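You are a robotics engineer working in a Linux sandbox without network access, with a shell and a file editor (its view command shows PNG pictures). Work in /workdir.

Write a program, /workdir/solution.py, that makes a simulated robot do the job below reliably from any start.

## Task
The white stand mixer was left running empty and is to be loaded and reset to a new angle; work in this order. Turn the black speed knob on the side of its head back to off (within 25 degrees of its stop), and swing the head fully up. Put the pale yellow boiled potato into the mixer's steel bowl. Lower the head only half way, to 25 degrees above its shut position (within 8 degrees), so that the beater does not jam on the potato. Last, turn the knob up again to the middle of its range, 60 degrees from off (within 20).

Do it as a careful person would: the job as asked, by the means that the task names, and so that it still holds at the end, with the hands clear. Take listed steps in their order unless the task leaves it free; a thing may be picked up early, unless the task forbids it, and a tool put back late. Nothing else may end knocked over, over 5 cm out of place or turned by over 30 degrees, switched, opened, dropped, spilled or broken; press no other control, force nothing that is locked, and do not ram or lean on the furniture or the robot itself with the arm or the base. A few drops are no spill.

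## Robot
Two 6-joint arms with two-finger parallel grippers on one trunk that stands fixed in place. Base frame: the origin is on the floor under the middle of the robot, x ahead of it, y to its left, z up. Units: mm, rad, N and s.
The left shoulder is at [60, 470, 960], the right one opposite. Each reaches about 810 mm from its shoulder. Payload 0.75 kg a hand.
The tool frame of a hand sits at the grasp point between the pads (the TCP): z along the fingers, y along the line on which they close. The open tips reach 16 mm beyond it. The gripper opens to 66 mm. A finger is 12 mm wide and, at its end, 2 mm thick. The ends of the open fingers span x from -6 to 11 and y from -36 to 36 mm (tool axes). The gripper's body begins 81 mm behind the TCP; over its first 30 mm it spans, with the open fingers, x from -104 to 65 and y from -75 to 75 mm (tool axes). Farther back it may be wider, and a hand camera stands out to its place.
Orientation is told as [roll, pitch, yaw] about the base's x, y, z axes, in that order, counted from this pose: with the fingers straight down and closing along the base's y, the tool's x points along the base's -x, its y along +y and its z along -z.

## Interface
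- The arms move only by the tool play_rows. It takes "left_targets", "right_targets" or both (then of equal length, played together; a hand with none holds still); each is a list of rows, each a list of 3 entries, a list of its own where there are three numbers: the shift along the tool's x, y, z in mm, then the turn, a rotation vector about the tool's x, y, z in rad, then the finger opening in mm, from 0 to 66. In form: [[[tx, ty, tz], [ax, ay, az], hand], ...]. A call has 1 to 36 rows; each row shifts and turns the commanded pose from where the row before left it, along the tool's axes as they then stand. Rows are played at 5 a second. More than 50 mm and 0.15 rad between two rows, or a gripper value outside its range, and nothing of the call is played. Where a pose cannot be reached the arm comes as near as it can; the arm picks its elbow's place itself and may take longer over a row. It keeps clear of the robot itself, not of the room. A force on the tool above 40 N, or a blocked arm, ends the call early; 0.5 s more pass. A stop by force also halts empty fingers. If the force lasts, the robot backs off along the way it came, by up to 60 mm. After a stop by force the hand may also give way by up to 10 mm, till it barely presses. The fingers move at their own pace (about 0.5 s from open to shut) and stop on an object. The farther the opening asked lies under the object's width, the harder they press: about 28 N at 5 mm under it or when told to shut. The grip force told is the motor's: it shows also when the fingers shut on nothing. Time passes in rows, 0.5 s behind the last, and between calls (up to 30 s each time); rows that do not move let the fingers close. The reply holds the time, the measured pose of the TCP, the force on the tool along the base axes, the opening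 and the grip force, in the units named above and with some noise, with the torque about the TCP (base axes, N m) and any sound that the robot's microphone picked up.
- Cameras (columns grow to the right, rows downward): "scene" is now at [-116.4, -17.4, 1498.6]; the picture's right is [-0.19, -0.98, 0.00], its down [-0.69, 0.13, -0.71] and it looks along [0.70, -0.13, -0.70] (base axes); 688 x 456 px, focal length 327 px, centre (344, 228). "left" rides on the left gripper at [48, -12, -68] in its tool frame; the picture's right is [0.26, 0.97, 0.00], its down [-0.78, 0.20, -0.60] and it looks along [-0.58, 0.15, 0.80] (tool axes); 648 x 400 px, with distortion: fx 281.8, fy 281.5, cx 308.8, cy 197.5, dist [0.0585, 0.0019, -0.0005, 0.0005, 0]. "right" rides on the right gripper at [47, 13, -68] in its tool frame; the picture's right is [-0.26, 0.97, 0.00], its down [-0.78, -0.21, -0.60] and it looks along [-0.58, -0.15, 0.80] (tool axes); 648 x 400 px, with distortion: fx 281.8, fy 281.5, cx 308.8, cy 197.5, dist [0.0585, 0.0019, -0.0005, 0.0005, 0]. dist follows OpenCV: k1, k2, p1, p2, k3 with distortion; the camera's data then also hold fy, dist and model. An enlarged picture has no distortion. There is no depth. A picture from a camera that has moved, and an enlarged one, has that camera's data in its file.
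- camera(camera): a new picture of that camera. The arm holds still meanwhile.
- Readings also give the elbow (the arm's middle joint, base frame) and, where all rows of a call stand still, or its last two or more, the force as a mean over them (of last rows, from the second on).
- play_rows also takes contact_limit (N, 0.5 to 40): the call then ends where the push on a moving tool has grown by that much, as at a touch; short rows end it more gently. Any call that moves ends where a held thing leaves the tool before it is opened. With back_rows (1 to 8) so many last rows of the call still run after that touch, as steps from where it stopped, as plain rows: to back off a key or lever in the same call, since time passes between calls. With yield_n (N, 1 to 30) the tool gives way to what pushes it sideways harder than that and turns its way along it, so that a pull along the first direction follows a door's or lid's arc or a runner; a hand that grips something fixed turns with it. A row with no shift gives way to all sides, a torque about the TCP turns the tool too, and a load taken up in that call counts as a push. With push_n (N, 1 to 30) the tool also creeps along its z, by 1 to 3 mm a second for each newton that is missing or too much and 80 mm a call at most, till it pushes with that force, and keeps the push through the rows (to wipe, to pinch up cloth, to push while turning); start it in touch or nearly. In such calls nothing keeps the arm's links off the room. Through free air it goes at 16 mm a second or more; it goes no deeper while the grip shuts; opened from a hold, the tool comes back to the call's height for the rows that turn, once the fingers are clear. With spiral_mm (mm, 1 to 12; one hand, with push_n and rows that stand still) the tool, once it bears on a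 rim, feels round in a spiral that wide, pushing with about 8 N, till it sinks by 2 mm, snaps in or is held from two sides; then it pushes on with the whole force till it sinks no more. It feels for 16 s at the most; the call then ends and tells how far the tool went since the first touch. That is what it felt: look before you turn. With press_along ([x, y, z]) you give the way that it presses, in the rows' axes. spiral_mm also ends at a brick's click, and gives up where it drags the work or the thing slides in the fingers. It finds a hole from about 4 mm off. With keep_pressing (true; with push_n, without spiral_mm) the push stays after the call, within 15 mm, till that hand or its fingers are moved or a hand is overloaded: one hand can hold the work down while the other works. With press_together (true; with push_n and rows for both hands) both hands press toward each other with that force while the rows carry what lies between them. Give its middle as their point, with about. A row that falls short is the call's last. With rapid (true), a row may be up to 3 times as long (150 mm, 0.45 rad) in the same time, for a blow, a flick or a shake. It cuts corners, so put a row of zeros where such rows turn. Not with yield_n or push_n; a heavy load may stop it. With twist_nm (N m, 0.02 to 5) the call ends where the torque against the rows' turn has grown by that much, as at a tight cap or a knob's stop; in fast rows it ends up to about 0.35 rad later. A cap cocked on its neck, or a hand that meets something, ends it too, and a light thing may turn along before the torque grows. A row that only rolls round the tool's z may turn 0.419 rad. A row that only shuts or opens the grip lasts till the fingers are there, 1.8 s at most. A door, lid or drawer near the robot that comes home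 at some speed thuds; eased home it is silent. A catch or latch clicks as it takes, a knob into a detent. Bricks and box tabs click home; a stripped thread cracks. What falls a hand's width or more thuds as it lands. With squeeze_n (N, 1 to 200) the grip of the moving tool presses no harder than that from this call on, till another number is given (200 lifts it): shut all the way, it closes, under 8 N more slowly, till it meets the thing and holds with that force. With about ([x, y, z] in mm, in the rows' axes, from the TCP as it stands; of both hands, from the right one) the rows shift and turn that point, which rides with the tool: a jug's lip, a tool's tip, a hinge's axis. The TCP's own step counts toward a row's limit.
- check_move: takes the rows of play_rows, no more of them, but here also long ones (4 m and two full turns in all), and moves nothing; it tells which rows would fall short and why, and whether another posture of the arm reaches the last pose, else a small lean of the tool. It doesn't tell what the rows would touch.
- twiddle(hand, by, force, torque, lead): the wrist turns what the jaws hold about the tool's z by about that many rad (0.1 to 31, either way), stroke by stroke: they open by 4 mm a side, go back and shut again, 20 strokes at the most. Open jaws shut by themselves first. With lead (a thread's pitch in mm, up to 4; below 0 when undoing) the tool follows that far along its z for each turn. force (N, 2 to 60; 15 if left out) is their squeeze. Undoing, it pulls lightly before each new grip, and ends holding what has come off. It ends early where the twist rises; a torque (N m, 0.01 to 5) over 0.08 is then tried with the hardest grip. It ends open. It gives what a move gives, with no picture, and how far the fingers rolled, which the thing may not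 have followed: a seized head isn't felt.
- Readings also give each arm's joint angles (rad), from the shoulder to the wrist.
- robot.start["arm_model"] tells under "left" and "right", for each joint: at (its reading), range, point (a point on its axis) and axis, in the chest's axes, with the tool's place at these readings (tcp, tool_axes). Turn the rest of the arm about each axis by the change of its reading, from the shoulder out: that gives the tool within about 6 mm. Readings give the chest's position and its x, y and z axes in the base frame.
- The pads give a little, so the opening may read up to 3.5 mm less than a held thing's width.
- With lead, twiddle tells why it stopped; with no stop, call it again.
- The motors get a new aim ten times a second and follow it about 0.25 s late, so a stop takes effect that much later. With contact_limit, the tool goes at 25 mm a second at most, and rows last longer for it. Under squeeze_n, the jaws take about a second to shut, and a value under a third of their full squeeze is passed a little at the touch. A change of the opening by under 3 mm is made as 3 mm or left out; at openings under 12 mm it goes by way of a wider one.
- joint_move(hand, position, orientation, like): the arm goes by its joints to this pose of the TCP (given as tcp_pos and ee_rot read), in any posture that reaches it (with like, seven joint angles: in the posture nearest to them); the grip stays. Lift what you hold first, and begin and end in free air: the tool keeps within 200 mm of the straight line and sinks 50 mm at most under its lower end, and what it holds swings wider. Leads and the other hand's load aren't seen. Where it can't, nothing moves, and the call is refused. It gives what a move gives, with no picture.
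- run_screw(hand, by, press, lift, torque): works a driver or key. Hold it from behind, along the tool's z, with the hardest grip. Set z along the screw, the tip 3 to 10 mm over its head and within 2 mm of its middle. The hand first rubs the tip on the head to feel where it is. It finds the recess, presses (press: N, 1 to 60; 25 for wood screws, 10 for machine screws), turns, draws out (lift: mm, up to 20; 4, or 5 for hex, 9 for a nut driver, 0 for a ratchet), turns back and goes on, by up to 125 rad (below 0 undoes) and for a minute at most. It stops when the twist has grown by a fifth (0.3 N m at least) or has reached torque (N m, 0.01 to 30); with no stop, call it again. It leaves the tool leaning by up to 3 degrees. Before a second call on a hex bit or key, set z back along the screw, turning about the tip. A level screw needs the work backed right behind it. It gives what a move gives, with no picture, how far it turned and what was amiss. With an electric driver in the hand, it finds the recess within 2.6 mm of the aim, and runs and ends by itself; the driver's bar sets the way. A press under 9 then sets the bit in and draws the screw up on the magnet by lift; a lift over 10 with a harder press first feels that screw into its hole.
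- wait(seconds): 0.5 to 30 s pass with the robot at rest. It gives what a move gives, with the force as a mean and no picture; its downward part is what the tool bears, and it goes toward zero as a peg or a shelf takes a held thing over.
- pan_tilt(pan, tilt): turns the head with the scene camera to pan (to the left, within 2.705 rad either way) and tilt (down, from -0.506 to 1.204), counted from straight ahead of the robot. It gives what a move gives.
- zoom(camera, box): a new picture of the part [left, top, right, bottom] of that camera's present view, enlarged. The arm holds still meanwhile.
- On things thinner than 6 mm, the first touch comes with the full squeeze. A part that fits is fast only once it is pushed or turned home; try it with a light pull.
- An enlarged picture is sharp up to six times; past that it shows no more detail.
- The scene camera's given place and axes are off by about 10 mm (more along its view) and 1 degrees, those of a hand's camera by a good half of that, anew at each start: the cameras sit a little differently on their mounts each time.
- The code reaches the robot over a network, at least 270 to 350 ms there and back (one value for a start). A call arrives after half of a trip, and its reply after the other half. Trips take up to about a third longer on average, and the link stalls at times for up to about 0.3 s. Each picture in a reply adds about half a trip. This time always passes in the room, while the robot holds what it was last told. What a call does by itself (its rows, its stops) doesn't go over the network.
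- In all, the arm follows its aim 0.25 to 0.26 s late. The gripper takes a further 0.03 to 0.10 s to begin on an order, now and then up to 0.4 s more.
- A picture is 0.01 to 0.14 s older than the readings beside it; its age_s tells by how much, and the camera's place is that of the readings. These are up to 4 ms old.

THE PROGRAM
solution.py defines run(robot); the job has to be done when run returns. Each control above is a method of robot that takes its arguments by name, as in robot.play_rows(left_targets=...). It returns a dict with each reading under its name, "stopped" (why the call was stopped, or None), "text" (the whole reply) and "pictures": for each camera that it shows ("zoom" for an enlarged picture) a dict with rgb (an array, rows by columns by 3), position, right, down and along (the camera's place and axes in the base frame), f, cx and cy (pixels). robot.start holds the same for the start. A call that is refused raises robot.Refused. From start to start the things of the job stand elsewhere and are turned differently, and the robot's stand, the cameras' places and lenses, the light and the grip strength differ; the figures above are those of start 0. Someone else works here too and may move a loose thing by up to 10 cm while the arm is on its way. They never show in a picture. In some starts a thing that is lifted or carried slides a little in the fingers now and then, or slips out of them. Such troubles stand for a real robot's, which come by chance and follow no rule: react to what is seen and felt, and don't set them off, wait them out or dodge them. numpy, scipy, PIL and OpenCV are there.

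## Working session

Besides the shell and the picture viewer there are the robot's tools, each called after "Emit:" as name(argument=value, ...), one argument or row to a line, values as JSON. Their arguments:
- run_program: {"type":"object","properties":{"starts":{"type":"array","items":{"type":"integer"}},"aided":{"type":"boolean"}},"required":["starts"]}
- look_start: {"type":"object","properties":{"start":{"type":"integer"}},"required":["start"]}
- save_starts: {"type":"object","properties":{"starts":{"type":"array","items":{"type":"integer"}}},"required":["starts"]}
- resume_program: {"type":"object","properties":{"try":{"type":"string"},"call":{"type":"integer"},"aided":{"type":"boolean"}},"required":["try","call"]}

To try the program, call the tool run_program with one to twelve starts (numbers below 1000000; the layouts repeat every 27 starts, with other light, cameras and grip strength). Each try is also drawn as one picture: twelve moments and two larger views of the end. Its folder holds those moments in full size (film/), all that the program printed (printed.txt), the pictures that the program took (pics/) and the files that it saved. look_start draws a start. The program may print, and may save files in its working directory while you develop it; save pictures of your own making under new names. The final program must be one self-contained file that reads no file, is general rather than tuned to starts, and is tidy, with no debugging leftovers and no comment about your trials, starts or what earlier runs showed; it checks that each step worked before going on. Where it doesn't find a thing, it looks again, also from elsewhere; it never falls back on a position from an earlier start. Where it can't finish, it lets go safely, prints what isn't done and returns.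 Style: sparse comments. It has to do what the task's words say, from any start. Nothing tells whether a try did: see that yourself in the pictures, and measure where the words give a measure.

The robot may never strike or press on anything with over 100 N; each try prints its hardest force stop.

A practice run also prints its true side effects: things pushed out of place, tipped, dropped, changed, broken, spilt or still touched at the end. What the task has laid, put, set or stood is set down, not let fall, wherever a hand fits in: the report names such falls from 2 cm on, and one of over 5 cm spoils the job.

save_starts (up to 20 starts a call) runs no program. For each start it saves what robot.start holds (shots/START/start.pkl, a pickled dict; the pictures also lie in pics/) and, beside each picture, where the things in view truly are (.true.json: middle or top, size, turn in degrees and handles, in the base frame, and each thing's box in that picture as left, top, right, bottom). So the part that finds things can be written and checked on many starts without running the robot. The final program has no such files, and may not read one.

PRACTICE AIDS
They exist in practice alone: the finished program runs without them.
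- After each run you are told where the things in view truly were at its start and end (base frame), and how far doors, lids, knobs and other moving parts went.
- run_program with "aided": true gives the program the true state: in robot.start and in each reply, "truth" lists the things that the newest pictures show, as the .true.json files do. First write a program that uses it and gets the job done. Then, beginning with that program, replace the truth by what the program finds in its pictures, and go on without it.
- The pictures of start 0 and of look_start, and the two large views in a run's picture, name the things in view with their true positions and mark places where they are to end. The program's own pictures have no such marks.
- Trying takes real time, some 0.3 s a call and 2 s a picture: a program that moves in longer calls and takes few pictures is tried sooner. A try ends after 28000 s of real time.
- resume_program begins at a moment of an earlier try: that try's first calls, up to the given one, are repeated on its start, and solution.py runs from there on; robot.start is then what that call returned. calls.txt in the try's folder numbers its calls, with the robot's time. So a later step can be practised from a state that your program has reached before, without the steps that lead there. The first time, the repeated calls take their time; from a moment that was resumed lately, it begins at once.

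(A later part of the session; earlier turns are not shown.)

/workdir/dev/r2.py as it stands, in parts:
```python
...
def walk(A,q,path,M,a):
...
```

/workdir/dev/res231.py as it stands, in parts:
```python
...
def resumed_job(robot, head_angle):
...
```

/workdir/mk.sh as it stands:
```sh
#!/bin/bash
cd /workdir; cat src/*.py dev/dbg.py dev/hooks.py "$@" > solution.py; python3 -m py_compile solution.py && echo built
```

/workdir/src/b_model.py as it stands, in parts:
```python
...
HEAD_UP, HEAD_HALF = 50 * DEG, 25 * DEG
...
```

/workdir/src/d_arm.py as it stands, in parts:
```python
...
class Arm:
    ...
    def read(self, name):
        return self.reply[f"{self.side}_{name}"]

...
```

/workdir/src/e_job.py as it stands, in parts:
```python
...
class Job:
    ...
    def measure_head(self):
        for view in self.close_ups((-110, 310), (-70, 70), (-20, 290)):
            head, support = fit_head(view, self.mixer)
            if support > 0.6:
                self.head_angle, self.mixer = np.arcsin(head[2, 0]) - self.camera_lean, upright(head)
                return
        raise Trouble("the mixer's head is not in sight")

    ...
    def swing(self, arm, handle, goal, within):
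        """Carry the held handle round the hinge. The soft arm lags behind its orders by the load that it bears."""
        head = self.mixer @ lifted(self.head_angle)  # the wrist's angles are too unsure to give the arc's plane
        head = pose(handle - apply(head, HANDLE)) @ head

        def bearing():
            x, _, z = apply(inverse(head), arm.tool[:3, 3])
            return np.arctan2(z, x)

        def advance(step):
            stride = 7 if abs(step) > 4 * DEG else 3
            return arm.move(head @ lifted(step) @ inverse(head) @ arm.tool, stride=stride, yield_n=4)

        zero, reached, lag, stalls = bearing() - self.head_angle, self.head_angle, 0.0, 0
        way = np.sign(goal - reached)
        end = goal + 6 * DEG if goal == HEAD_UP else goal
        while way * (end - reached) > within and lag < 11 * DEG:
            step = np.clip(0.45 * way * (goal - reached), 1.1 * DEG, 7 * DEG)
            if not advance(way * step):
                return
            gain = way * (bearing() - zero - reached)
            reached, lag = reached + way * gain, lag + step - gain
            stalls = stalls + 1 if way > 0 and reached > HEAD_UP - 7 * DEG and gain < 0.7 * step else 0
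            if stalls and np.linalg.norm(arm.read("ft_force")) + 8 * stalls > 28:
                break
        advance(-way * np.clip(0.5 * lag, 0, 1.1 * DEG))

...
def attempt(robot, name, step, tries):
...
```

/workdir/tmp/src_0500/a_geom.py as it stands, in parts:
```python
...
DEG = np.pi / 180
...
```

Emit:
run_program(
  starts=[231,219,222,234,216,205,220,204],
)

```text
start 231: the program ran to its end; ended at 136 s after 68 calls; force stops 1, the hardest at 40 N; side effects: none; picture: runs/053_start231/film.png
truly, at the start (base frame, mm): stand mixer speed dial middle [539.0, -161.0, 1048.0], turned to 60.0 degrees (shut 0.0, open 120.0); stand mixer head middle [538.0, -57.0, 1046.0], turned to -0.0 degrees (shut 0.0, open 50.0); boiled potato middle [633.0, 279.0, 781.0], turned 42.0 degrees; mixer bowl middle [468.0, -13.0, 876.0], turned -135.0 degrees
truly, at the end (base frame, mm): stand mixer speed dial middle [582.0, -204.0, 1066.0], turned to 0.0 degrees (shut 0.0, open 120.0); stand mixer head middle [599.0, -117.0, 1122.0], turned to 50.0 degrees (shut 0.0, open 50.0); boiled potato middle [633.0, 279.0, 781.0], turned 42.0 degrees; mixer bowl middle [468.0, -13.0, 876.0], turned -135.0 degrees; stand mixer beater middle [478.0, 3.0, 1084.0], turned to 12622.7 degrees (shut 0.0, open 180.0); stand mixer middle [530.0, -50.0, 872.0], turned -135.0 degrees
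truly, parts that move: stand mixer speed dial turns from 0 (shut) to 120 (open) degrees: 60 at the start, -0 to 60 on the way, 0 at the end; stand mixer head turns from 0 (shut) to 50 (open) degrees: -0 at the start, -0 to 50 on the way, 50 at the end; stand mixer beater turns from 0 (shut) to 180 (open) degrees: 6909 at the start, 6909 to 12622.7 on the way, 12622.7 at the end
  !! right t 121.6 stopped in row 4 (right hand): the force on the tool passed its limit at 40 N (the readings are from after the 
L 42.5 45.0/1/31 46.0/1/36 48.7/3/38 51.5/6/8 52.1/7/14
Head 50.2

start 219: the program ran to its end; ended at 129 s after 64 calls; force stops 0; side effects: none; picture: runs/053_start219/film.png
truly, at the start (base frame, mm): stand mixer speed dial middle [504.0, -126.0, 1048.0], turned to 60.0 degrees (shut 0.0, open 120.0); stand mixer head middle [503.0, -22.0, 1046.0], turned to -0.0 degrees (shut 0.0, open 50.0); boiled potato middle [611.0, 301.0, 781.0], turned 102.0 degrees; mixer bowl middle [433.0, 22.0, 876.0], turned -135.0 degrees
truly, at the end (base frame, mm): stand mixer speed dial middle [547.0, -169.0, 1066.0], turned to 0.0 degrees (shut 0.0, open 120.0); stand mixer head middle [563.0, -82.0, 1122.0], turned to 50.0 degrees (shut 0.0, open 50.0); boiled potato middle [611.0, 301.0, 781.0], turned 102.0 degrees; mixer bowl middle [433.0, 22.0, 876.0], turned -135.0 degrees; stand mixer beater middle [443.0, 38.0, 1084.0], turned to 11989.1 degrees (shut 0.0, open 180.0); stand mixer middle [495.0, -14.0, 872.0], turned -135.0 degrees
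truly, parts that move: stand mixer speed dial turns from 0 (shut) to 120 (open) degrees: 60 at the start, -0 to 60 on the way, 0 at the end; stand mixer head turns from 0 (shut) to 50 (open) degrees: -0 at the start, -0 to 50 on the way, 50 at the end; stand mixer beater turns from 0 (shut) to 180 (open) degrees: 7297.8 at the start, 7297.8 to 11989.1 on the way, 11989.1 at the end
L 42.5 46.4/3/22 49.7/10/11 53.3/21/6 55.7/25/31
Head 50.3

start 222: the program ran to its end; ended at 89 s after 46 calls; force stops 1, the hardest at 40 N; side effects: none; picture: runs/053_start222/film.png
truly, at the start (base frame, mm): stand mixer speed dial middle [539.0, -232.0, 1048.0], turned to 60.0 degrees (shut 0.0, open 120.0); stand mixer head middle [538.0, -128.0, 1046.0], turned to -0.0 degrees (shut 0.0, open 50.0); boiled potato middle [682.0, 145.0, 781.0], turned 128.0 degrees; mixer bowl middle [468.0, -84.0, 876.0], turned -135.0 degrees
truly, at the end (base frame, mm): stand mixer speed dial middle [582.0, -275.0, 1066.0], turned to 0.0 degrees (shut 0.0, open 120.0); stand mixer head middle [599.0, -188.0, 1122.0], turned to 50.0 degrees (shut 0.0, open 50.0); boiled potato middle [682.0, 145.0, 781.0], turned 128.0 degrees; mixer bowl middle [468.0, -84.0, 876.0], turned -135.0 degrees; stand mixer beater middle [478.0, -68.0, 1084.0], turned to 11434.7 degrees (shut 0.0, open 180.0); stand mixer middle [530.0, -120.0, 872.0], turned -135.0 degrees
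truly, parts that move: stand mixer speed dial turns from 0 (shut) to 120 (open) degrees: 60 at the start, -0 to 60 on the way, 0 at the end; stand mixer head turns from 0 (shut) to 50 (open) degrees: -0 at the start, -0 to 50 on the way, 50 at the end; stand mixer beater turns from 0 (shut) to 180 (open) degrees: 6952.2 at the start, 6952.2 to 11434.7 on the way, 11434.7 at the end
  !! right t 75.6 stopped in row 4 (right hand): the force on the tool passed its limit at 40 N (the readings are from after the s
L 43.8 46.5/3/22 46.6/4/30 46.6/4/30 46.7/4/21 46.4/5/6
Head 50.1

start 234: the program ran to its end; ended at 98 s after 49 calls; force stops 1, the hardest at 40 N; side effects: none; picture: runs/053_start234/film.png
truly, at the start (base frame, mm): stand mixer speed dial middle [539.0, -232.0, 1048.0], turned to 60.0 degrees (shut 0.0, open 120.0); stand mixer head middle [538.0, -128.0, 1046.0], turned to -0.0 degrees (shut 0.0, open 50.0); boiled potato middle [698.0, 183.0, 781.0], turned 151.0 degrees; mixer bowl middle [468.0, -84.0, 876.0], turned -135.0 degrees
truly, at the end (base frame, mm): stand mixer speed dial middle [582.0, -275.0, 1066.0], turned to 0.0 degrees (shut 0.0, open 120.0); stand mixer head middle [599.0, -188.0, 1122.0], turned to 50.0 degrees (shut 0.0, open 50.0); boiled potato middle [698.0, 183.0, 781.0], turned 151.0 degrees; mixer bowl middle [468.0, -84.0, 876.0], turned -135.0 degrees; stand mixer beater middle [478.0, -68.0, 1084.0], turned to 12377.9 degrees (shut 0.0, open 180.0); stand mixer middle [530.0, -120.0, 872.0], turned -135.0 degrees
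truly, parts that move: stand mixer speed dial turns from 0 (shut) to 120 (open) degrees: 60 at the start, -0 to 60.1 on the way, 0 at the end; stand mixer head turns from 0 (shut) to 50 (open) degrees: -0 at the start, -0 to 50 on the way, 50 at the end; stand mixer beater turns from 0 (shut) to 180 (open) degrees: 7175.4 at the start, 7175.4 to 12377.9 on the way, 12377.9 at the end
  !! right t 83.9 stopped in row 4 (right hand): the force on the tool passed its limit at 40 N (the readings are from after the s
L 43.7 46.9/1/13 48.7/1/14 49.3/1/21 49.4/1/24 49.5/1/14 49.3/1/9
Head 50.1

start 216: the program ran to its end; ended at 134 s after 68 calls; force stops 1, the hardest at 40 N; side effects: none; picture: runs/053_start216/film.png
truly, at the start (base frame, mm): stand mixer speed dial middle [574.0, -196.0, 1048.0], turned to 60.0 degrees (shut 0.0, open 120.0); stand mixer head middle [574.0, -92.0, 1046.0], turned to -0.0 degrees (shut 0.0, open 50.0); boiled potato middle [687.0, 229.0, 781.0], turned -178.0 degrees; mixer bowl middle [503.0, -48.0, 876.0], turned -135.0 degrees
truly, at the end (base frame, mm): stand mixer speed dial middle [617.0, -239.0, 1066.0], turned to 0.0 degrees (shut 0.0, open 120.0); stand mixer head middle [634.0, -153.0, 1122.0], turned to 50.0 degrees (shut 0.0, open 50.0); boiled potato middle [687.0, 229.0, 781.0], turned -178.0 degrees; mixer bowl middle [503.0, -48.0, 876.0], turned -135.0 degrees; stand mixer beater middle [513.0, -33.0, 1084.0], turned to 11780.3 degrees (shut 0.0, open 180.0); stand mixer middle [566.0, -85.0, 872.0], turned -135.0 degrees
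truly, parts that move: stand mixer speed dial turns from 0 (shut) to 120 (open) degrees: 60 at the start, -0 to 60.1 on the way, 0 at the end; stand mixer head turns from 0 (shut) to 50 (open) degrees: -0 at the start, -0 to 50 on the way, 50 at the end; stand mixer beater turns from 0 (shut) to 180 (open) degrees: 7161 at the start, 7161 to 11780.3 on the way, 11780.3 at the end
  !! right t 119.4 stopped in row 4 (right hand): the force on the tool passed its limit at 40 N (the readings are from after the 
L 43.5 44.7/1/28 46.8/0/28 49.2/1/23 49.9/1/22 49.9/1/34 49.9/1/20 49.7/-1/18
Head 50.1

start 205: the program ran to its end; ended at 141 s after 71 calls; force stops 0; side effects: none; picture: runs/053_start205/film.png
truly, at the start (base frame, mm): stand mixer speed dial middle [504.0, -196.0, 1048.0], turned to 60.0 degrees (shut 0.0, open 120.0); stand mixer head middle [503.0, -92.0, 1046.0], turned to -0.0 degrees (shut 0.0, open 50.0); boiled potato middle [619.0, 236.0, 781.0], turned -23.0 degrees; mixer bowl middle [433.0, -48.0, 876.0], turned -135.0 degrees
truly, at the end (base frame, mm): stand mixer speed dial middle [547.0, -239.0, 1066.0], turned to 0.0 degrees (shut 0.0, open 120.0); stand mixer head middle [563.0, -153.0, 1122.0], turned to 50.0 degrees (shut 0.0, open 50.0); boiled potato middle [619.0, 236.0, 781.0], turned -23.0 degrees; mixer bowl middle [433.0, -48.0, 876.0], turned -135.0 degrees; stand mixer beater middle [443.0, -33.0, 1084.0], turned to 11765.9 degrees (shut 0.0, open 180.0); stand mixer middle [495.0, -85.0, 872.0], turned -135.0 degrees
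truly, parts that move: stand mixer speed dial turns from 0 (shut) to 120 (open) degrees: 60 at the start, 0 to 60.3 on the way, 0 at the end; stand mixer head turns from 0 (shut) to 50 (open) degrees: -0 at the start, -0 to 50 on the way, 50 at the end; stand mixer beater turns from 0 (shut) to 180 (open) degrees: 7114.2 at the start, 7114.2 to 11765.9 on the way, 11765.9 at the end
L 43.7 46.5/3/14 49.8/17/8 52.6/23/8 55.2/32/19
L 48.2 48.8/-1/22 50.3/-3/24 50.9/-3/27 51.0/-4/28 51.3/-7/33 51.4/-8/28 51.4/-9/31
Head 50.2

start 220: the program ran to its end; ended at 174 s after 86 calls; force stops 1, the hardest at 40 N; side effects: none; picture: runs/053_start220/film.png
truly, at the start (base frame, mm): stand mixer speed dial middle [539.0, -161.0, 1048.0], turned to 60.0 degrees (shut 0.0, open 120.0); stand mixer head middle [538.0, -57.0, 1046.0], turned to -0.0 degrees (shut 0.0, open 50.0); boiled potato middle [690.0, 253.0, 781.0], turned -28.0 degrees; mixer bowl middle [468.0, -13.0, 876.0], turned -135.0 degrees
truly, at the end (base frame, mm): stand mixer speed dial middle [582.0, -204.0, 1066.0], turned to 0.0 degrees (shut 0.0, open 120.0); stand mixer head middle [599.0, -117.0, 1122.0], turned to 50.0 degrees (shut 0.0, open 50.0); boiled potato middle [690.0, 253.0, 781.0], turned -28.0 degrees; mixer bowl middle [468.0, -13.0, 876.0], turned -135.0 degrees; stand mixer beater middle [478.0, 3.0, 1084.0], turned to 11859.5 degrees (shut 0.0, open 180.0); stand mixer middle [530.0, -50.0, 872.0], turned -135.0 degrees
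truly, parts that move: stand mixer speed dial turns from 0 (shut) to 120 (open) degrees: 60 at the start, 0 to 60.1 on the way, 0 at the end; stand mixer head turns from 0 (shut) to 50 (open) degrees: -0 at the start, -0 to 50 on the way, 50 at the end; stand mixer beater turns from 0 (shut) to 180 (open) degrees: 7225.8 at the start, 7225.8 to 11859.5 on the way, 11859.5 at the end
L 43.3 46.1/3/21 48.4/11/7 50.9/13/19 53.3/18/30 55.6/22/30
  !! right t 159.4 stopped in row 3 (right hand): the force on the tool passed its limit at 40 N (the readings are from after the 
L 48.1 49.7/6/28 50.2/6/39 50.0/6/13
Head 50.0

start 204: the program ran to its end; ended at 127 s after 65 calls; force stops 0; side effects: none; picture: runs/053_start204/film.png
truly, at the start (base frame, mm): stand mixer speed dial middle [539.0, -161.0, 1048.0], turned to 60.0 degrees (shut 0.0, open 120.0); stand mixer head middle [538.0, -57.0, 1046.0], turned to -0.0 degrees (shut 0.0, open 50.0); boiled potato middle [633.0, 279.0, 781.0], turned 42.0 degrees; mixer bowl middle [468.0, -13.0, 876.0], turned -135.0 degrees
truly, at the end (base frame, mm): stand mixer speed dial middle [582.0, -204.0, 1066.0], turned to 0.0 degrees (shut 0.0, open 120.0); stand mixer head middle [598.0, -117.0, 1121.0], turned to 49.6 degrees (shut 0.0, open 50.0); boiled potato middle [633.0, 279.0, 781.0], turned 42.0 degrees; mixer bowl middle [468.0, -13.0, 876.0], turned -135.0 degrees; stand mixer beater middle [478.0, 3.0, 1083.0], turned to 11492.3 degrees (shut 0.0, open 180.0); stand mixer middle [530.0, -50.0, 872.0], turned -135.0 degrees
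truly, parts that move: stand mixer speed dial turns from 0 (shut) to 120 (open) degrees: 60 at the start, 0 to 60 on the way, 0 at the end; stand mixer head turns from 0 (shut) to 50 (open) degrees: -0 at the start, -0 to 49.6 on the way, 49.6 at the end; stand mixer beater turns from 0 (shut) to 180 (open) degrees: 6909 at the start, 6909 to 11492.3 on the way, 11492.3 at the end
L 42.7 45.8/3/24 48.2/7/35 51.1/14/31 54.0/19/31
Head 49.8
```

```bash
cd /workdir && python3 - <<'EOF'
p='src/e_job.py'; s=open(p).read()
old="way > 0 and reached > HEAD_UP - 7 * DEG and gain < 0.7 * step else 0"
assert old in s
s=s.replace(old,"way > 0 and reached + lag > HEAD_UP - DEG and gain < 0.7 * step else 0")
open(p,'w').write(s)
EOF
cat > dev/x11.py <<'EOF'
def MAIN(robot):
    job = resumed_job(robot, 0); job.camera_lean = -0.8 * DEG; job.measure_head()
    print('Result', attempt(robot, 'raise', job.raise_head, 3), job.head_angle / DEG)
EOF
./mk.sh dev/res231.py dev/x11.py
```

```text
built
```

Emit:
resume_program(
  try="047_start231",
  call=58,
)

```text
start 231: the program ran to its end; ended at 172 s after 28 calls; force stops 1, the hardest at 40 N; side effects: none; picture: runs/054_start231/film.png
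truly, at the start (base frame, mm): stand mixer speed dial middle [539.0, -161.0, 1048.0], turned to 60.0 degrees (shut 0.0, open 120.0); stand mixer head middle [538.0, -57.0, 1046.0], turned to -0.0 degrees (shut 0.0, open 50.0); boiled potato middle [633.0, 279.0, 781.0], turned 42.0 degrees; mixer bowl middle [468.0, -13.0, 876.0], turned -135.0 degrees
truly, at the end (base frame, mm): stand mixer speed dial middle [582.0, -204.0, 1066.0], turned to 0.0 degrees (shut 0.0, open 120.0); stand mixer head middle [599.0, -117.0, 1122.0], turned to 50.0 degrees (shut 0.0, open 50.0); boiled potato middle [633.0, 279.0, 781.0], turned 42.0 degrees; mixer bowl middle [468.0, -13.0, 876.0], turned -135.0 degrees; stand mixer beater middle [478.0, 3.0, 1084.0], turned to 11513.9 degrees (shut 0.0, open 180.0); stand mixer middle [530.0, -50.0, 872.0], turned -135.0 degrees
truly, parts that move: stand mixer speed dial turns from 0 (shut) to 120 (open) degrees: 60 at the start, -0 to 60 on the way, 0 at the end; stand mixer head turns from 0 (shut) to 50 (open) degrees: -0 at the start, -0 to 50 on the way, 50 at the end; stand mixer beater turns from 0 (shut) to 180 (open) degrees: 6732.6 at the start, 6732.6 to 11513.9 on the way, 11513.9 at the end
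Result True 50.15495535259965
```

```bash
cd /workdir && cut -c1-200 $(ls -d runs/*_start231 | tail -1)/full.txt
```

```text
 #0 head sup 0.81 angle 44.6 [ 0.1  2.  -0.7  0.   0.  -0.8]
 #1 head sup 0.83 angle 44.7 [-0.1  0.1 -0.1  0.   0.  -0. ]
 #2 locate sup 0.78 [-1.5 -7.2 -6.4] [-0.7 -0.7  2.3]
 #3 locate sup 0.62 [-2.2  1.6  0.4] [-0.1  0.  -0.5]
 grip right 10.8 24.3 t 147.0
== swing t 157.5 peak F 39  gaps 65.5 11.0
 swing right 45.8/1.7/-5,-4,23 48.2/1.2/-8,-15,29 49.7/0.8/-8,-16,27 50.8/0.8/-10,-17,31 51.0/1.7/-13,-18,33 51.0/0.8/1,10,-21
 #4 head sup 0.83 angle 49.4 [-1.1 -0.9 -0.2  0.   0.   0.1]
Result True 50.15495535259965
```

```bash
cd /workdir && ./mk.sh
```

```text
built
```

Emit:
run_program(
  starts=[237,238,239,240,241,242,243,244,245,246,247,248],
)

```text
start 237: the program ran to its end; ended at 333 s after 162 calls; force stops 1, the hardest at 40 N; side effects: none; picture: runs/055_start237/film.png
truly, at the start (base frame, mm): stand mixer speed dial middle [504.0, -196.0, 1048.0], turned to 60.0 degrees (shut 0.0, open 120.0); stand mixer head middle [503.0, -92.0, 1046.0], turned to -0.0 degrees (shut 0.0, open 50.0); boiled potato middle [593.0, 243.0, 781.0], turned 75.0 degrees; mixer bowl middle [433.0, -48.0, 876.0], turned -135.0 degrees
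truly, at the end (base frame, mm): stand mixer speed dial middle [523.0, -216.0, 1064.0], turned to 60.3 degrees (shut 0.0, open 120.0); stand mixer head middle [526.0, -116.0, 1092.0], turned to 24.2 degrees (shut 0.0, open 50.0); boiled potato middle [451.0, -27.0, 829.0], turned 39.0 degrees; mixer bowl middle [433.0, -47.0, 876.0], turned -134.0 degrees; stand mixer beater middle [429.0, -19.0, 984.0], turned to 16586.9 degrees (shut 0.0, open 180.0); stand mixer middle [495.0, -85.0, 872.0], turned -135.0 degrees
truly, parts that move: stand mixer speed dial turns from 0 (shut) to 120 (open) degrees: 60 at the start, -0 to 60.7 on the way, 60.3 at the end; stand mixer head turns from 0 (shut) to 50 (open) degrees: -0 at the start, -0 to 50 on the way, 24.2 at the end; stand mixer beater turns from 0 (shut) to 180 (open) degrees: 7297.8 at the start, 7297.8 to 16586.9 on the way, 16586.9 at the end
  !! right t 110.6 stopped in row 3 (right hand): the force on the tool passed its limit at 40 N (the readings are from after the 
Done.

start 238: the program ran to its end; ended at 337 s after 167 calls; force stops 0; side effects: none; picture: runs/055_start238/film.png
truly, at the start (base frame, mm): stand mixer speed dial middle [574.0, -196.0, 1048.0], turned to 60.0 degrees (shut 0.0, open 120.0); stand mixer head middle [574.0, -92.0, 1046.0], turned to -0.0 degrees (shut 0.0, open 50.0); boiled potato middle [679.0, 195.0, 781.0], turned 48.0 degrees; mixer bowl middle [503.0, -48.0, 876.0], turned -135.0 degrees
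truly, at the end (base frame, mm): stand mixer speed dial middle [594.0, -216.0, 1064.0], turned to 59.8 degrees (shut 0.0, open 120.0); stand mixer head middle [597.0, -116.0, 1092.0], turned to 24.6 degrees (shut 0.0, open 50.0); boiled potato middle [536.0, -19.0, 830.0], turned -139.0 degrees; mixer bowl middle [503.0, -48.0, 876.0], turned -135.0 degrees; stand mixer beater middle [500.0, -19.0, 986.0], turned to 16475.3 degrees (shut 0.0, open 180.0); stand mixer middle [566.0, -85.0, 872.0], turned -135.0 degrees
truly, parts that move: stand mixer speed dial turns from 0 (shut) to 120 (open) degrees: 60 at the start, 0 to 62.5 on the way, 59.8 at the end; stand mixer head turns from 0 (shut) to 50 (open) degrees: -0 at the start, -0 to 50 on the way, 24.6 at the end; stand mixer beater turns from 0 (shut) to 180 (open) degrees: 6862.2 at the start, 6862.2 to 16475.3 on the way, 16475.3 at the end
Trying to put the potato into the bowl: the potato is not where it was
Done.

start 239: the program ran to its end; ended at 288 s after 143 calls; force stops 0; side effects: none; picture: runs/055_start239/film.png
truly, at the start (base frame, mm): stand mixer speed dial middle [539.0, -232.0, 1048.0], turned to 60.0 degrees (shut 0.0, open 120.0); stand mixer head middle [538.0, -128.0, 1046.0], turned to -0.0 degrees (shut 0.0, open 50.0); boiled potato middle [649.0, 187.0, 781.0], turned 145.0 degrees; mixer bowl middle [468.0, -84.0, 876.0], turned -135.0 degrees
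truly, at the end (base frame, mm): stand mixer speed dial middle [557.0, -250.0, 1063.0], turned to 60.0 degrees (shut 0.0, open 120.0); stand mixer head middle [560.0, -149.0, 1090.0], turned to 22.9 degrees (shut 0.0, open 50.0); boiled potato middle [504.0, -62.0, 828.0], turned 97.0 degrees; mixer bowl middle [468.0, -84.0, 876.0], turned -135.0 degrees; stand mixer beater middle [465.0, -55.0, 979.0], turned to 15827.3 degrees (shut 0.0, open 180.0); stand mixer middle [530.0, -120.0, 872.0], turned -135.0 degrees
truly, parts that move: stand mixer speed dial turns from 0 (shut) to 120 (open) degrees: 60 at the start, -0 to 61.6 on the way, 60 at the end; stand mixer head turns from 0 (shut) to 50 (open) degrees: -0 at the start, -0 to 50 on the way, 22.9 at the end; stand mixer beater turns from 0 (shut) to 180 (open) degrees: 6891 at the start, 6891 to 15827.3 on the way, 15827.3 at the end
Done.

start 240: the program ran to its end; ended at 339 s after 156 calls; force stops 1, the hardest at 40 N; side effects: none; picture: runs/055_start240/film.png
truly, at the start (base frame, mm): stand mixer speed dial middle [539.0, -161.0, 1048.0], turned to 60.0 degrees (shut 0.0, open 120.0); stand mixer head middle [538.0, -57.0, 1046.0], turned to -0.0 degrees (shut 0.0, open 50.0); boiled potato middle [660.0, 199.0, 781.0], turned -129.0 degrees; mixer bowl middle [468.0, -13.0, 876.0], turned -135.0 degrees
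truly, at the end (base frame, mm): stand mixer speed dial middle [558.0, -180.0, 1063.0], turned to 59.9 degrees (shut 0.0, open 120.0); stand mixer head middle [560.0, -79.0, 1090.0], turned to 23.3 degrees (shut 0.0, open 50.0); boiled potato middle [489.0, 13.0, 829.0], turned 179.0 degrees; mixer bowl middle [468.0, -13.0, 876.0], turned -135.0 degrees; stand mixer beater middle [465.0, 16.0, 981.0], turned to 17407.7 degrees (shut 0.0, open 180.0); stand mixer middle [530.0, -50.0, 872.0], turned -135.0 degrees
truly, parts that move: stand mixer speed dial turns from 0 (shut) to 120 (open) degrees: 60 at the start, -0 to 62.2 on the way, 59.9 at the end; stand mixer head turns from 0 (shut) to 50 (open) degrees: -0 at the start, -0 to 49.6 on the way, 23.3 at the end; stand mixer beater turns from 0 (shut) to 180 (open) degrees: 7359 at the start, 7359 to 17407.7 on the way, 17407.7 at the end
  !! right t 112.1 stopped in row 2 (right hand): the force on the tool passed its limit at 40 N (the readings are from after the 
Done.

start 241: the program ran to its end; ended at 300 s after 146 calls; force stops 0; side effects: none; picture: runs/055_start241/film.png
truly, at the start (base frame, mm): stand mixer speed dial middle [539.0, -232.0, 1048.0], turned to 60.0 degrees (shut 0.0, open 120.0); stand mixer head middle [538.0, -128.0, 1046.0], turned to -0.0 degrees (shut 0.0, open 50.0); boiled potato middle [669.0, 231.0, 781.0], turned -10.0 degrees; mixer bowl middle [468.0, -84.0, 876.0], turned -135.0 degrees
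truly, at the end (base frame, mm): stand mixer speed dial middle [559.0, -252.0, 1064.0], turned to 60.0 degrees (shut 0.0, open 120.0); stand mixer head middle [563.0, -152.0, 1093.0], turned to 25.3 degrees (shut 0.0, open 50.0); boiled potato middle [507.0, -59.0, 830.0], turned -121.0 degrees; mixer bowl middle [468.0, -84.0, 876.0], turned -135.0 degrees; stand mixer beater middle [464.0, -54.0, 988.0], turned to 16774.1 degrees (shut 0.0, open 180.0); stand mixer middle [530.0, -120.0, 872.0], turned -135.0 degrees
truly, parts that move: stand mixer speed dial turns from 0 (shut) to 120 (open) degrees: 60 at the start, -0 to 60.1 on the way, 60 at the end; stand mixer head turns from 0 (shut) to 50 (open) degrees: -0 at the start, -0 to 50 on the way, 25.3 at the end; stand mixer beater turns from 0 (shut) to 180 (open) degrees: 7110.6 at the start, 7110.6 to 16774.1 on the way, 16774.1 at the end
Done.

start 242: the program ran to its end; ended at 297 s after 146 calls; force stops 0; side effects: none; picture: runs/055_start242/film.png
truly, at the start (base frame, mm): stand mixer speed dial middle [504.0, -196.0, 1048.0], turned to 60.0 degrees (shut 0.0, open 120.0); stand mixer head middle [503.0, -92.0, 1046.0], turned to -0.0 degrees (shut 0.0, open 50.0); boiled potato middle [597.0, 187.0, 781.0], turned -86.0 degrees; mixer bowl middle [433.0, -48.0, 876.0], turned -135.0 degrees
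truly, at the end (base frame, mm): stand mixer speed dial middle [524.0, -217.0, 1064.0], turned to 60.1 degrees (shut 0.0, open 120.0); stand mixer head middle [527.0, -117.0, 1094.0], turned to 25.3 degrees (shut 0.0, open 50.0); boiled potato middle [461.0, -27.0, 829.0], turned -162.0 degrees; mixer bowl middle [433.0, -48.0, 876.0], turned -135.0 degrees; stand mixer beater middle [429.0, -19.0, 988.0], turned to 16586.9 degrees (shut 0.0, open 180.0); stand mixer middle [495.0, -85.0, 872.0], turned -135.0 degrees
truly, parts that move: stand mixer speed dial turns from 0 (shut) to 120 (open) degrees: 60 at the start, -0 to 61.2 on the way, 60.1 at the end; stand mixer head turns from 0 (shut) to 50 (open) degrees: -0 at the start, -0 to 50 on the way, 25.3 at the end; stand mixer beater turns from 0 (shut) to 180 (open) degrees: 6988.2 at the start, 6988.2 to 16586.9 on the way, 16586.9 at the end
Done.

start 243: the program ran to its end; ended at 336 s after 163 calls; force stops 1, the hardest at 40 N; side effects: none; picture: runs/055_start243/film.png
truly, at the start (base frame, mm): stand mixer speed dial middle [574.0, -196.0, 1048.0], turned to 60.0 degrees (shut 0.0, open 120.0); stand mixer head middle [574.0, -92.0, 1046.0], turned to -0.0 degrees (shut 0.0, open 50.0); boiled potato middle [687.0, 229.0, 781.0], turned -178.0 degrees; mixer bowl middle [503.0, -48.0, 876.0], turned -135.0 degrees
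truly, at the end (base frame, mm): stand mixer speed dial middle [593.0, -215.0, 1063.0], turned to 60.2 degrees (shut 0.0, open 120.0); stand mixer head middle [596.0, -115.0, 1091.0], turned to 23.8 degrees (shut 0.0, open 50.0); boiled potato middle [543.0, -27.0, 832.0], turned 49.0 degrees; mixer bowl middle [503.0, -48.0, 876.0], turned -135.0 degrees; stand mixer beater middle [500.0, -19.0, 983.0], turned to 16712.9 degrees (shut 0.0, open 180.0); stand mixer middle [566.0, -85.0, 872.0], turned -135.0 degrees
truly, parts that move: stand mixer speed dial turns from 0 (shut) to 120 (open) degrees: 60 at the start, 0 to 61.1 on the way, 60.2 at the end; stand mixer head turns from 0 (shut) to 50 (open) degrees: -0 at the start, -0 to 50 on the way, 23.8 at the end; stand mixer beater turns from 0 (shut) to 180 (open) degrees: 7027.8 at the start, 7027.8 to 16712.9 on the way, 16712.9 at the end
  !! right t 113.7 stopped in row 3 (right hand): the force on the tool passed its limit at 40 N (the readings are from after the 
Done.

start 244: the program ran to its end; ended at 329 s after 161 calls; force stops 1, the hardest at 40 N; side effects: none; picture: runs/055_start244/film.png
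truly, at the start (base frame, mm): stand mixer speed dial middle [539.0, -161.0, 1048.0], turned to 60.0 degrees (shut 0.0, open 120.0); stand mixer head middle [538.0, -57.0, 1046.0], turned to -0.0 degrees (shut 0.0, open 50.0); boiled potato middle [647.0, 237.0, 781.0], turned -130.0 degrees; mixer bowl middle [468.0, -13.0, 876.0], turned -135.0 degrees
truly, at the end (base frame, mm): stand mixer speed dial middle [558.0, -180.0, 1063.0], turned to 60.0 degrees (shut 0.0, open 120.0); stand mixer head middle [561.0, -79.0, 1091.0], turned to 23.6 degrees (shut 0.0, open 50.0); boiled potato middle [506.0, 12.0, 832.0], turned 60.0 degrees; mixer bowl middle [468.0, -13.0, 876.0], turned -135.0 degrees; stand mixer beater middle [464.0, 16.0, 982.0], turned to 16442.9 degrees (shut 0.0, open 180.0); stand mixer middle [530.0, -49.0, 872.0], turned -135.0 degrees
truly, parts that move: stand mixer speed dial turns from 0 (shut) to 120 (open) degrees: 60 at the start, -0 to 60.4 on the way, 60 at the end; stand mixer head turns from 0 (shut) to 50 (open) degrees: -0 at the start, -0 to 50 on the way, 23.6 at the end; stand mixer beater turns from 0 (shut) to 180 (open) degrees: 7315.8 at the start, 7315.8 to 16442.9 on the way, 16442.9 at the end
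  !! right t 109.9 stopped in row 3 (right hand): the force on the tool passed its limit at 40 N (the readings are from after the 
Done.

start 245: the program ran to its end; ended at 295 s after 142 calls; force stops 0; side effects: none; picture: runs/055_start245/film.png
truly, at the start (base frame, mm): stand mixer speed dial middle [539.0, -232.0, 1048.0], turned to 60.0 degrees (shut 0.0, open 120.0); stand mixer head middle [538.0, -128.0, 1046.0], turned to -0.0 degrees (shut 0.0, open 50.0); boiled potato middle [580.0, 141.0, 781.0], turned -20.0 degrees; mixer bowl middle [468.0, -84.0, 876.0], turned -135.0 degrees
truly, at the end (base frame, mm): stand mixer speed dial middle [559.0, -252.0, 1064.0], turned to 60.2 degrees (shut 0.0, open 120.0); stand mixer head middle [563.0, -152.0, 1094.0], turned to 25.4 degrees (shut 0.0, open 50.0); boiled potato middle [509.0, -60.0, 832.0], turned -104.0 degrees; mixer bowl middle [468.0, -84.0, 876.0], turned -135.0 degrees; stand mixer beater middle [464.0, -54.0, 989.0], turned to 16698.4 degrees (shut 0.0, open 180.0); stand mixer middle [530.0, -120.0, 872.0], turned -135.0 degrees
truly, parts that move: stand mixer speed dial turns from 0 (shut) to 120 (open) degrees: 60 at the start, -0 to 60.5 on the way, 60.2 at the end; stand mixer head turns from 0 (shut) to 50 (open) degrees: -0 at the start, -0 to 50 on the way, 25.4 at the end; stand mixer beater turns from 0 (shut) to 180 (open) degrees: 7283.4 at the start, 7283.4 to 16698.4 on the way, 16698.4 at the end
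Done.

start 246: the program ran to its end; ended at 325 s after 162 calls; force stops 1, the hardest at 40 N; side effects: none; picture: runs/055_start246/film.png
truly, at the start (base frame, mm): stand mixer speed dial middle [504.0, -126.0, 1048.0], turned to 60.0 degrees (shut 0.0, open 120.0); stand mixer head middle [503.0, -22.0, 1046.0], turned to -0.0 degrees (shut 0.0, open 50.0); boiled potato middle [611.0, 301.0, 781.0], turned 102.0 degrees; mixer bowl middle [433.0, 22.0, 876.0], turned -135.0 degrees
truly, at the end (base frame, mm): stand mixer speed dial middle [522.0, -144.0, 1063.0], turned to 59.9 degrees (shut 0.0, open 120.0); stand mixer head middle [525.0, -44.0, 1090.0], turned to 23.2 degrees (shut 0.0, open 50.0); boiled potato middle [452.0, 44.0, 829.0], turned 10.0 degrees; mixer bowl middle [433.0, 22.0, 876.0], turned -135.0 degrees; stand mixer beater middle [429.0, 52.0, 980.0], turned to 16000.1 degrees (shut 0.0, open 180.0); stand mixer middle [495.0, -14.0, 872.0], turned -135.0 degrees
truly, parts that move: stand mixer speed dial turns from 0 (shut) to 120 (open) degrees: 60 at the start, 0 to 60 on the way, 59.9 at the end; stand mixer head turns from 0 (shut) to 50 (open) degrees: -0 at the start, -0 to 50 on the way, 23.2 at the end; stand mixer beater turns from 0 (shut) to 180 (open) degrees: 6509.4 at the start, 6509.4 to 16000.1 on the way, 16000.1 at the end
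  !! right t 108.5 stopped in row 4 (right hand): the force on the tool passed its limit at 40 N (the readings are from after the 
Done.

start 247: the program ran to its end; ended at 329 s after 156 calls; force stops 1, the hardest at 40 N; side effects: none; picture: runs/055_start247/film.png
truly, at the start (base frame, mm): stand mixer speed dial middle [539.0, -161.0, 1048.0], turned to 60.0 degrees (shut 0.0, open 120.0); stand mixer head middle [538.0, -57.0, 1046.0], turned to -0.0 degrees (shut 0.0, open 50.0); boiled potato middle [690.0, 253.0, 781.0], turned -28.0 degrees; mixer bowl middle [468.0, -13.0, 876.0], turned -135.0 degrees
truly, at the end (base frame, mm): stand mixer speed dial middle [557.0, -179.0, 1063.0], turned to 60.2 degrees (shut 0.0, open 120.0); stand mixer head middle [560.0, -78.0, 1089.0], turned to 22.6 degrees (shut 0.0, open 50.0); boiled potato middle [501.0, 18.0, 829.0], turned -82.0 degrees; mixer bowl middle [468.0, -13.0, 876.0], turned -135.0 degrees; stand mixer beater middle [465.0, 16.0, 978.0], turned to 16388.9 degrees (shut 0.0, open 180.0); stand mixer middle [530.0, -50.0, 872.0], turned -135.0 degrees
truly, parts that move: stand mixer speed dial turns from 0 (shut) to 120 (open) degrees: 60 at the start, 0 to 61 on the way, 60.2 at the end; stand mixer head turns from 0 (shut) to 50 (open) degrees: -0 at the start, -0 to 49.8 on the way, 22.6 at the end; stand mixer beater turns from 0 (shut) to 180 (open) degrees: 6761.4 at the start, 6761.4 to 16388.9 on the way, 16388.9 at the end
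  !! right t 109.8 stopped in row 3 (right hand): the force on the tool passed its limit at 40 N (the readings are from after the 
Done.

start 248: the program ran to its end; ended at 325 s after 163 calls; force stops 0; side effects: none; picture: runs/055_start248/film.png
truly, at the start (base frame, mm): stand mixer speed dial middle [539.0, -232.0, 1048.0], turned to 60.0 degrees (shut 0.0, open 120.0); stand mixer head middle [538.0, -128.0, 1046.0], turned to -0.0 degrees (shut 0.0, open 50.0); boiled potato middle [713.0, 185.0, 781.0], turned -102.0 degrees; mixer bowl middle [468.0, -84.0, 876.0], turned -135.0 degrees
truly, at the end (base frame, mm): stand mixer speed dial middle [557.0, -250.0, 1063.0], turned to 60.1 degrees (shut 0.0, open 120.0); stand mixer head middle [560.0, -149.0, 1090.0], turned to 22.8 degrees (shut 0.0, open 50.0); boiled potato middle [490.0, -69.0, 829.0], turned -167.0 degrees; mixer bowl middle [468.0, -84.0, 876.0], turned -135.0 degrees; stand mixer beater middle [465.0, -54.0, 979.0], turned to 16486.1 degrees (shut 0.0, open 180.0); stand mixer middle [530.0, -120.0, 872.0], turned -135.0 degrees
truly, parts that move: stand mixer speed dial turns from 0 (shut) to 120 (open) degrees: 60 at the start, 0 to 61.2 on the way, 60.1 at the end; stand mixer head turns from 0 (shut) to 50 (open) degrees: -0 at the start, -0 to 50 on the way, 22.8 at the end; stand mixer beater turns from 0 (shut) to 180 (open) degrees: 7038.6 at the start, 7038.6 to 16486.1 on the way, 16486.1 at the end
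Done.
```

```bash
cd /workdir && cat src/*.py > solution.py && python3 -m py_compile solution.py && awk 'length > 120 {print FILENAME": "FNR": "length}' solution.py; wc -l solution.py; grep -n "open(\|pickle\|imwrite\|truth\|print(" solution.py; grep -n "#" solution.py | grep -v -- "-----"; python3 - <<'EOF'
import ast, re
src = open('/workdir/solution.py').read(); tree = ast.parse(src)
names = [n.name for n in ast.walk(tree) if isinstance(n, (ast.FunctionDef, ast.ClassDef))] + [t.id for n in tree.body if isinstance(n, ast.Assign) for t in ast.walk(n.targets[0]) if isinstance(t, ast.Name)] + [a.asname or a.name for n in tree.body if isinstance(n, (ast.Import, ast.ImportFrom)) for a in n.names]
print('unused:', [n for n in names if len(re.findall(r'\b%s\b' % n, src)) < 2])
print('blank runs:', [m.start() for m in re.finditer(r'\n\n\n\n', src)], [src[m.start()-30:m.end()+20] for m in re.finditer(r'[^\n]\n\n?(def|class|# ---)', src)])
EOF
cp solution.py tmp/final_v1.py
```

```text
1072 solution.py
1053:            print(f"Trying to {name}: {trouble}")
1070:            print("Not done:", ", ".join(name for name, _, _ in steps[i:]))
1072:    print("Done.")
147:# The mixer's frame has its origin on the hinge, x toward the nose, y toward the knob's side, z up.
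526:        self.offset = np.eye(4)  # from where the head camera puts a thing to where this arm finds it
711:# The hand only fits between the rim and the raised beater when it comes in flat and then screws itself down.
722:STRONG_REACH = 600  # farther out than this, a shoulder can't lift the head from shut
747:                self.head_angle, self.camera_lean = 0.0, self.head_angle  # the shut head is level
826:        via = self.mixer @ lifted(10 * DEG) @ handle_grip(arm.side, 130)  # keeps the wrist bent
845:        head = self.mixer @ lifted(self.head_angle)  # the wrist's angles are too unsure to give the arc's plane
881:            view.screens = [*view.screens, *(solid.moved(self.mixer) for solid in STAND)]  # the bowl mirrors it
906:        leeway = min(30 + 25 * self.misses, 80)  # a miss may also mean that the arm is far off in this posture
unused: []
blank runs: [] ['---------------------- geometry\n\ndef unit(v):\n    v = np', '---------------------- pictures\n\ndef camera_pose(picture', '-------------------------- arms\n\ndef between(A, B, strid', '------------------------- grips\n\ndef knob_grip(setting, ', '----------------------- the job\n\nclass Job:\n    def __init']
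```

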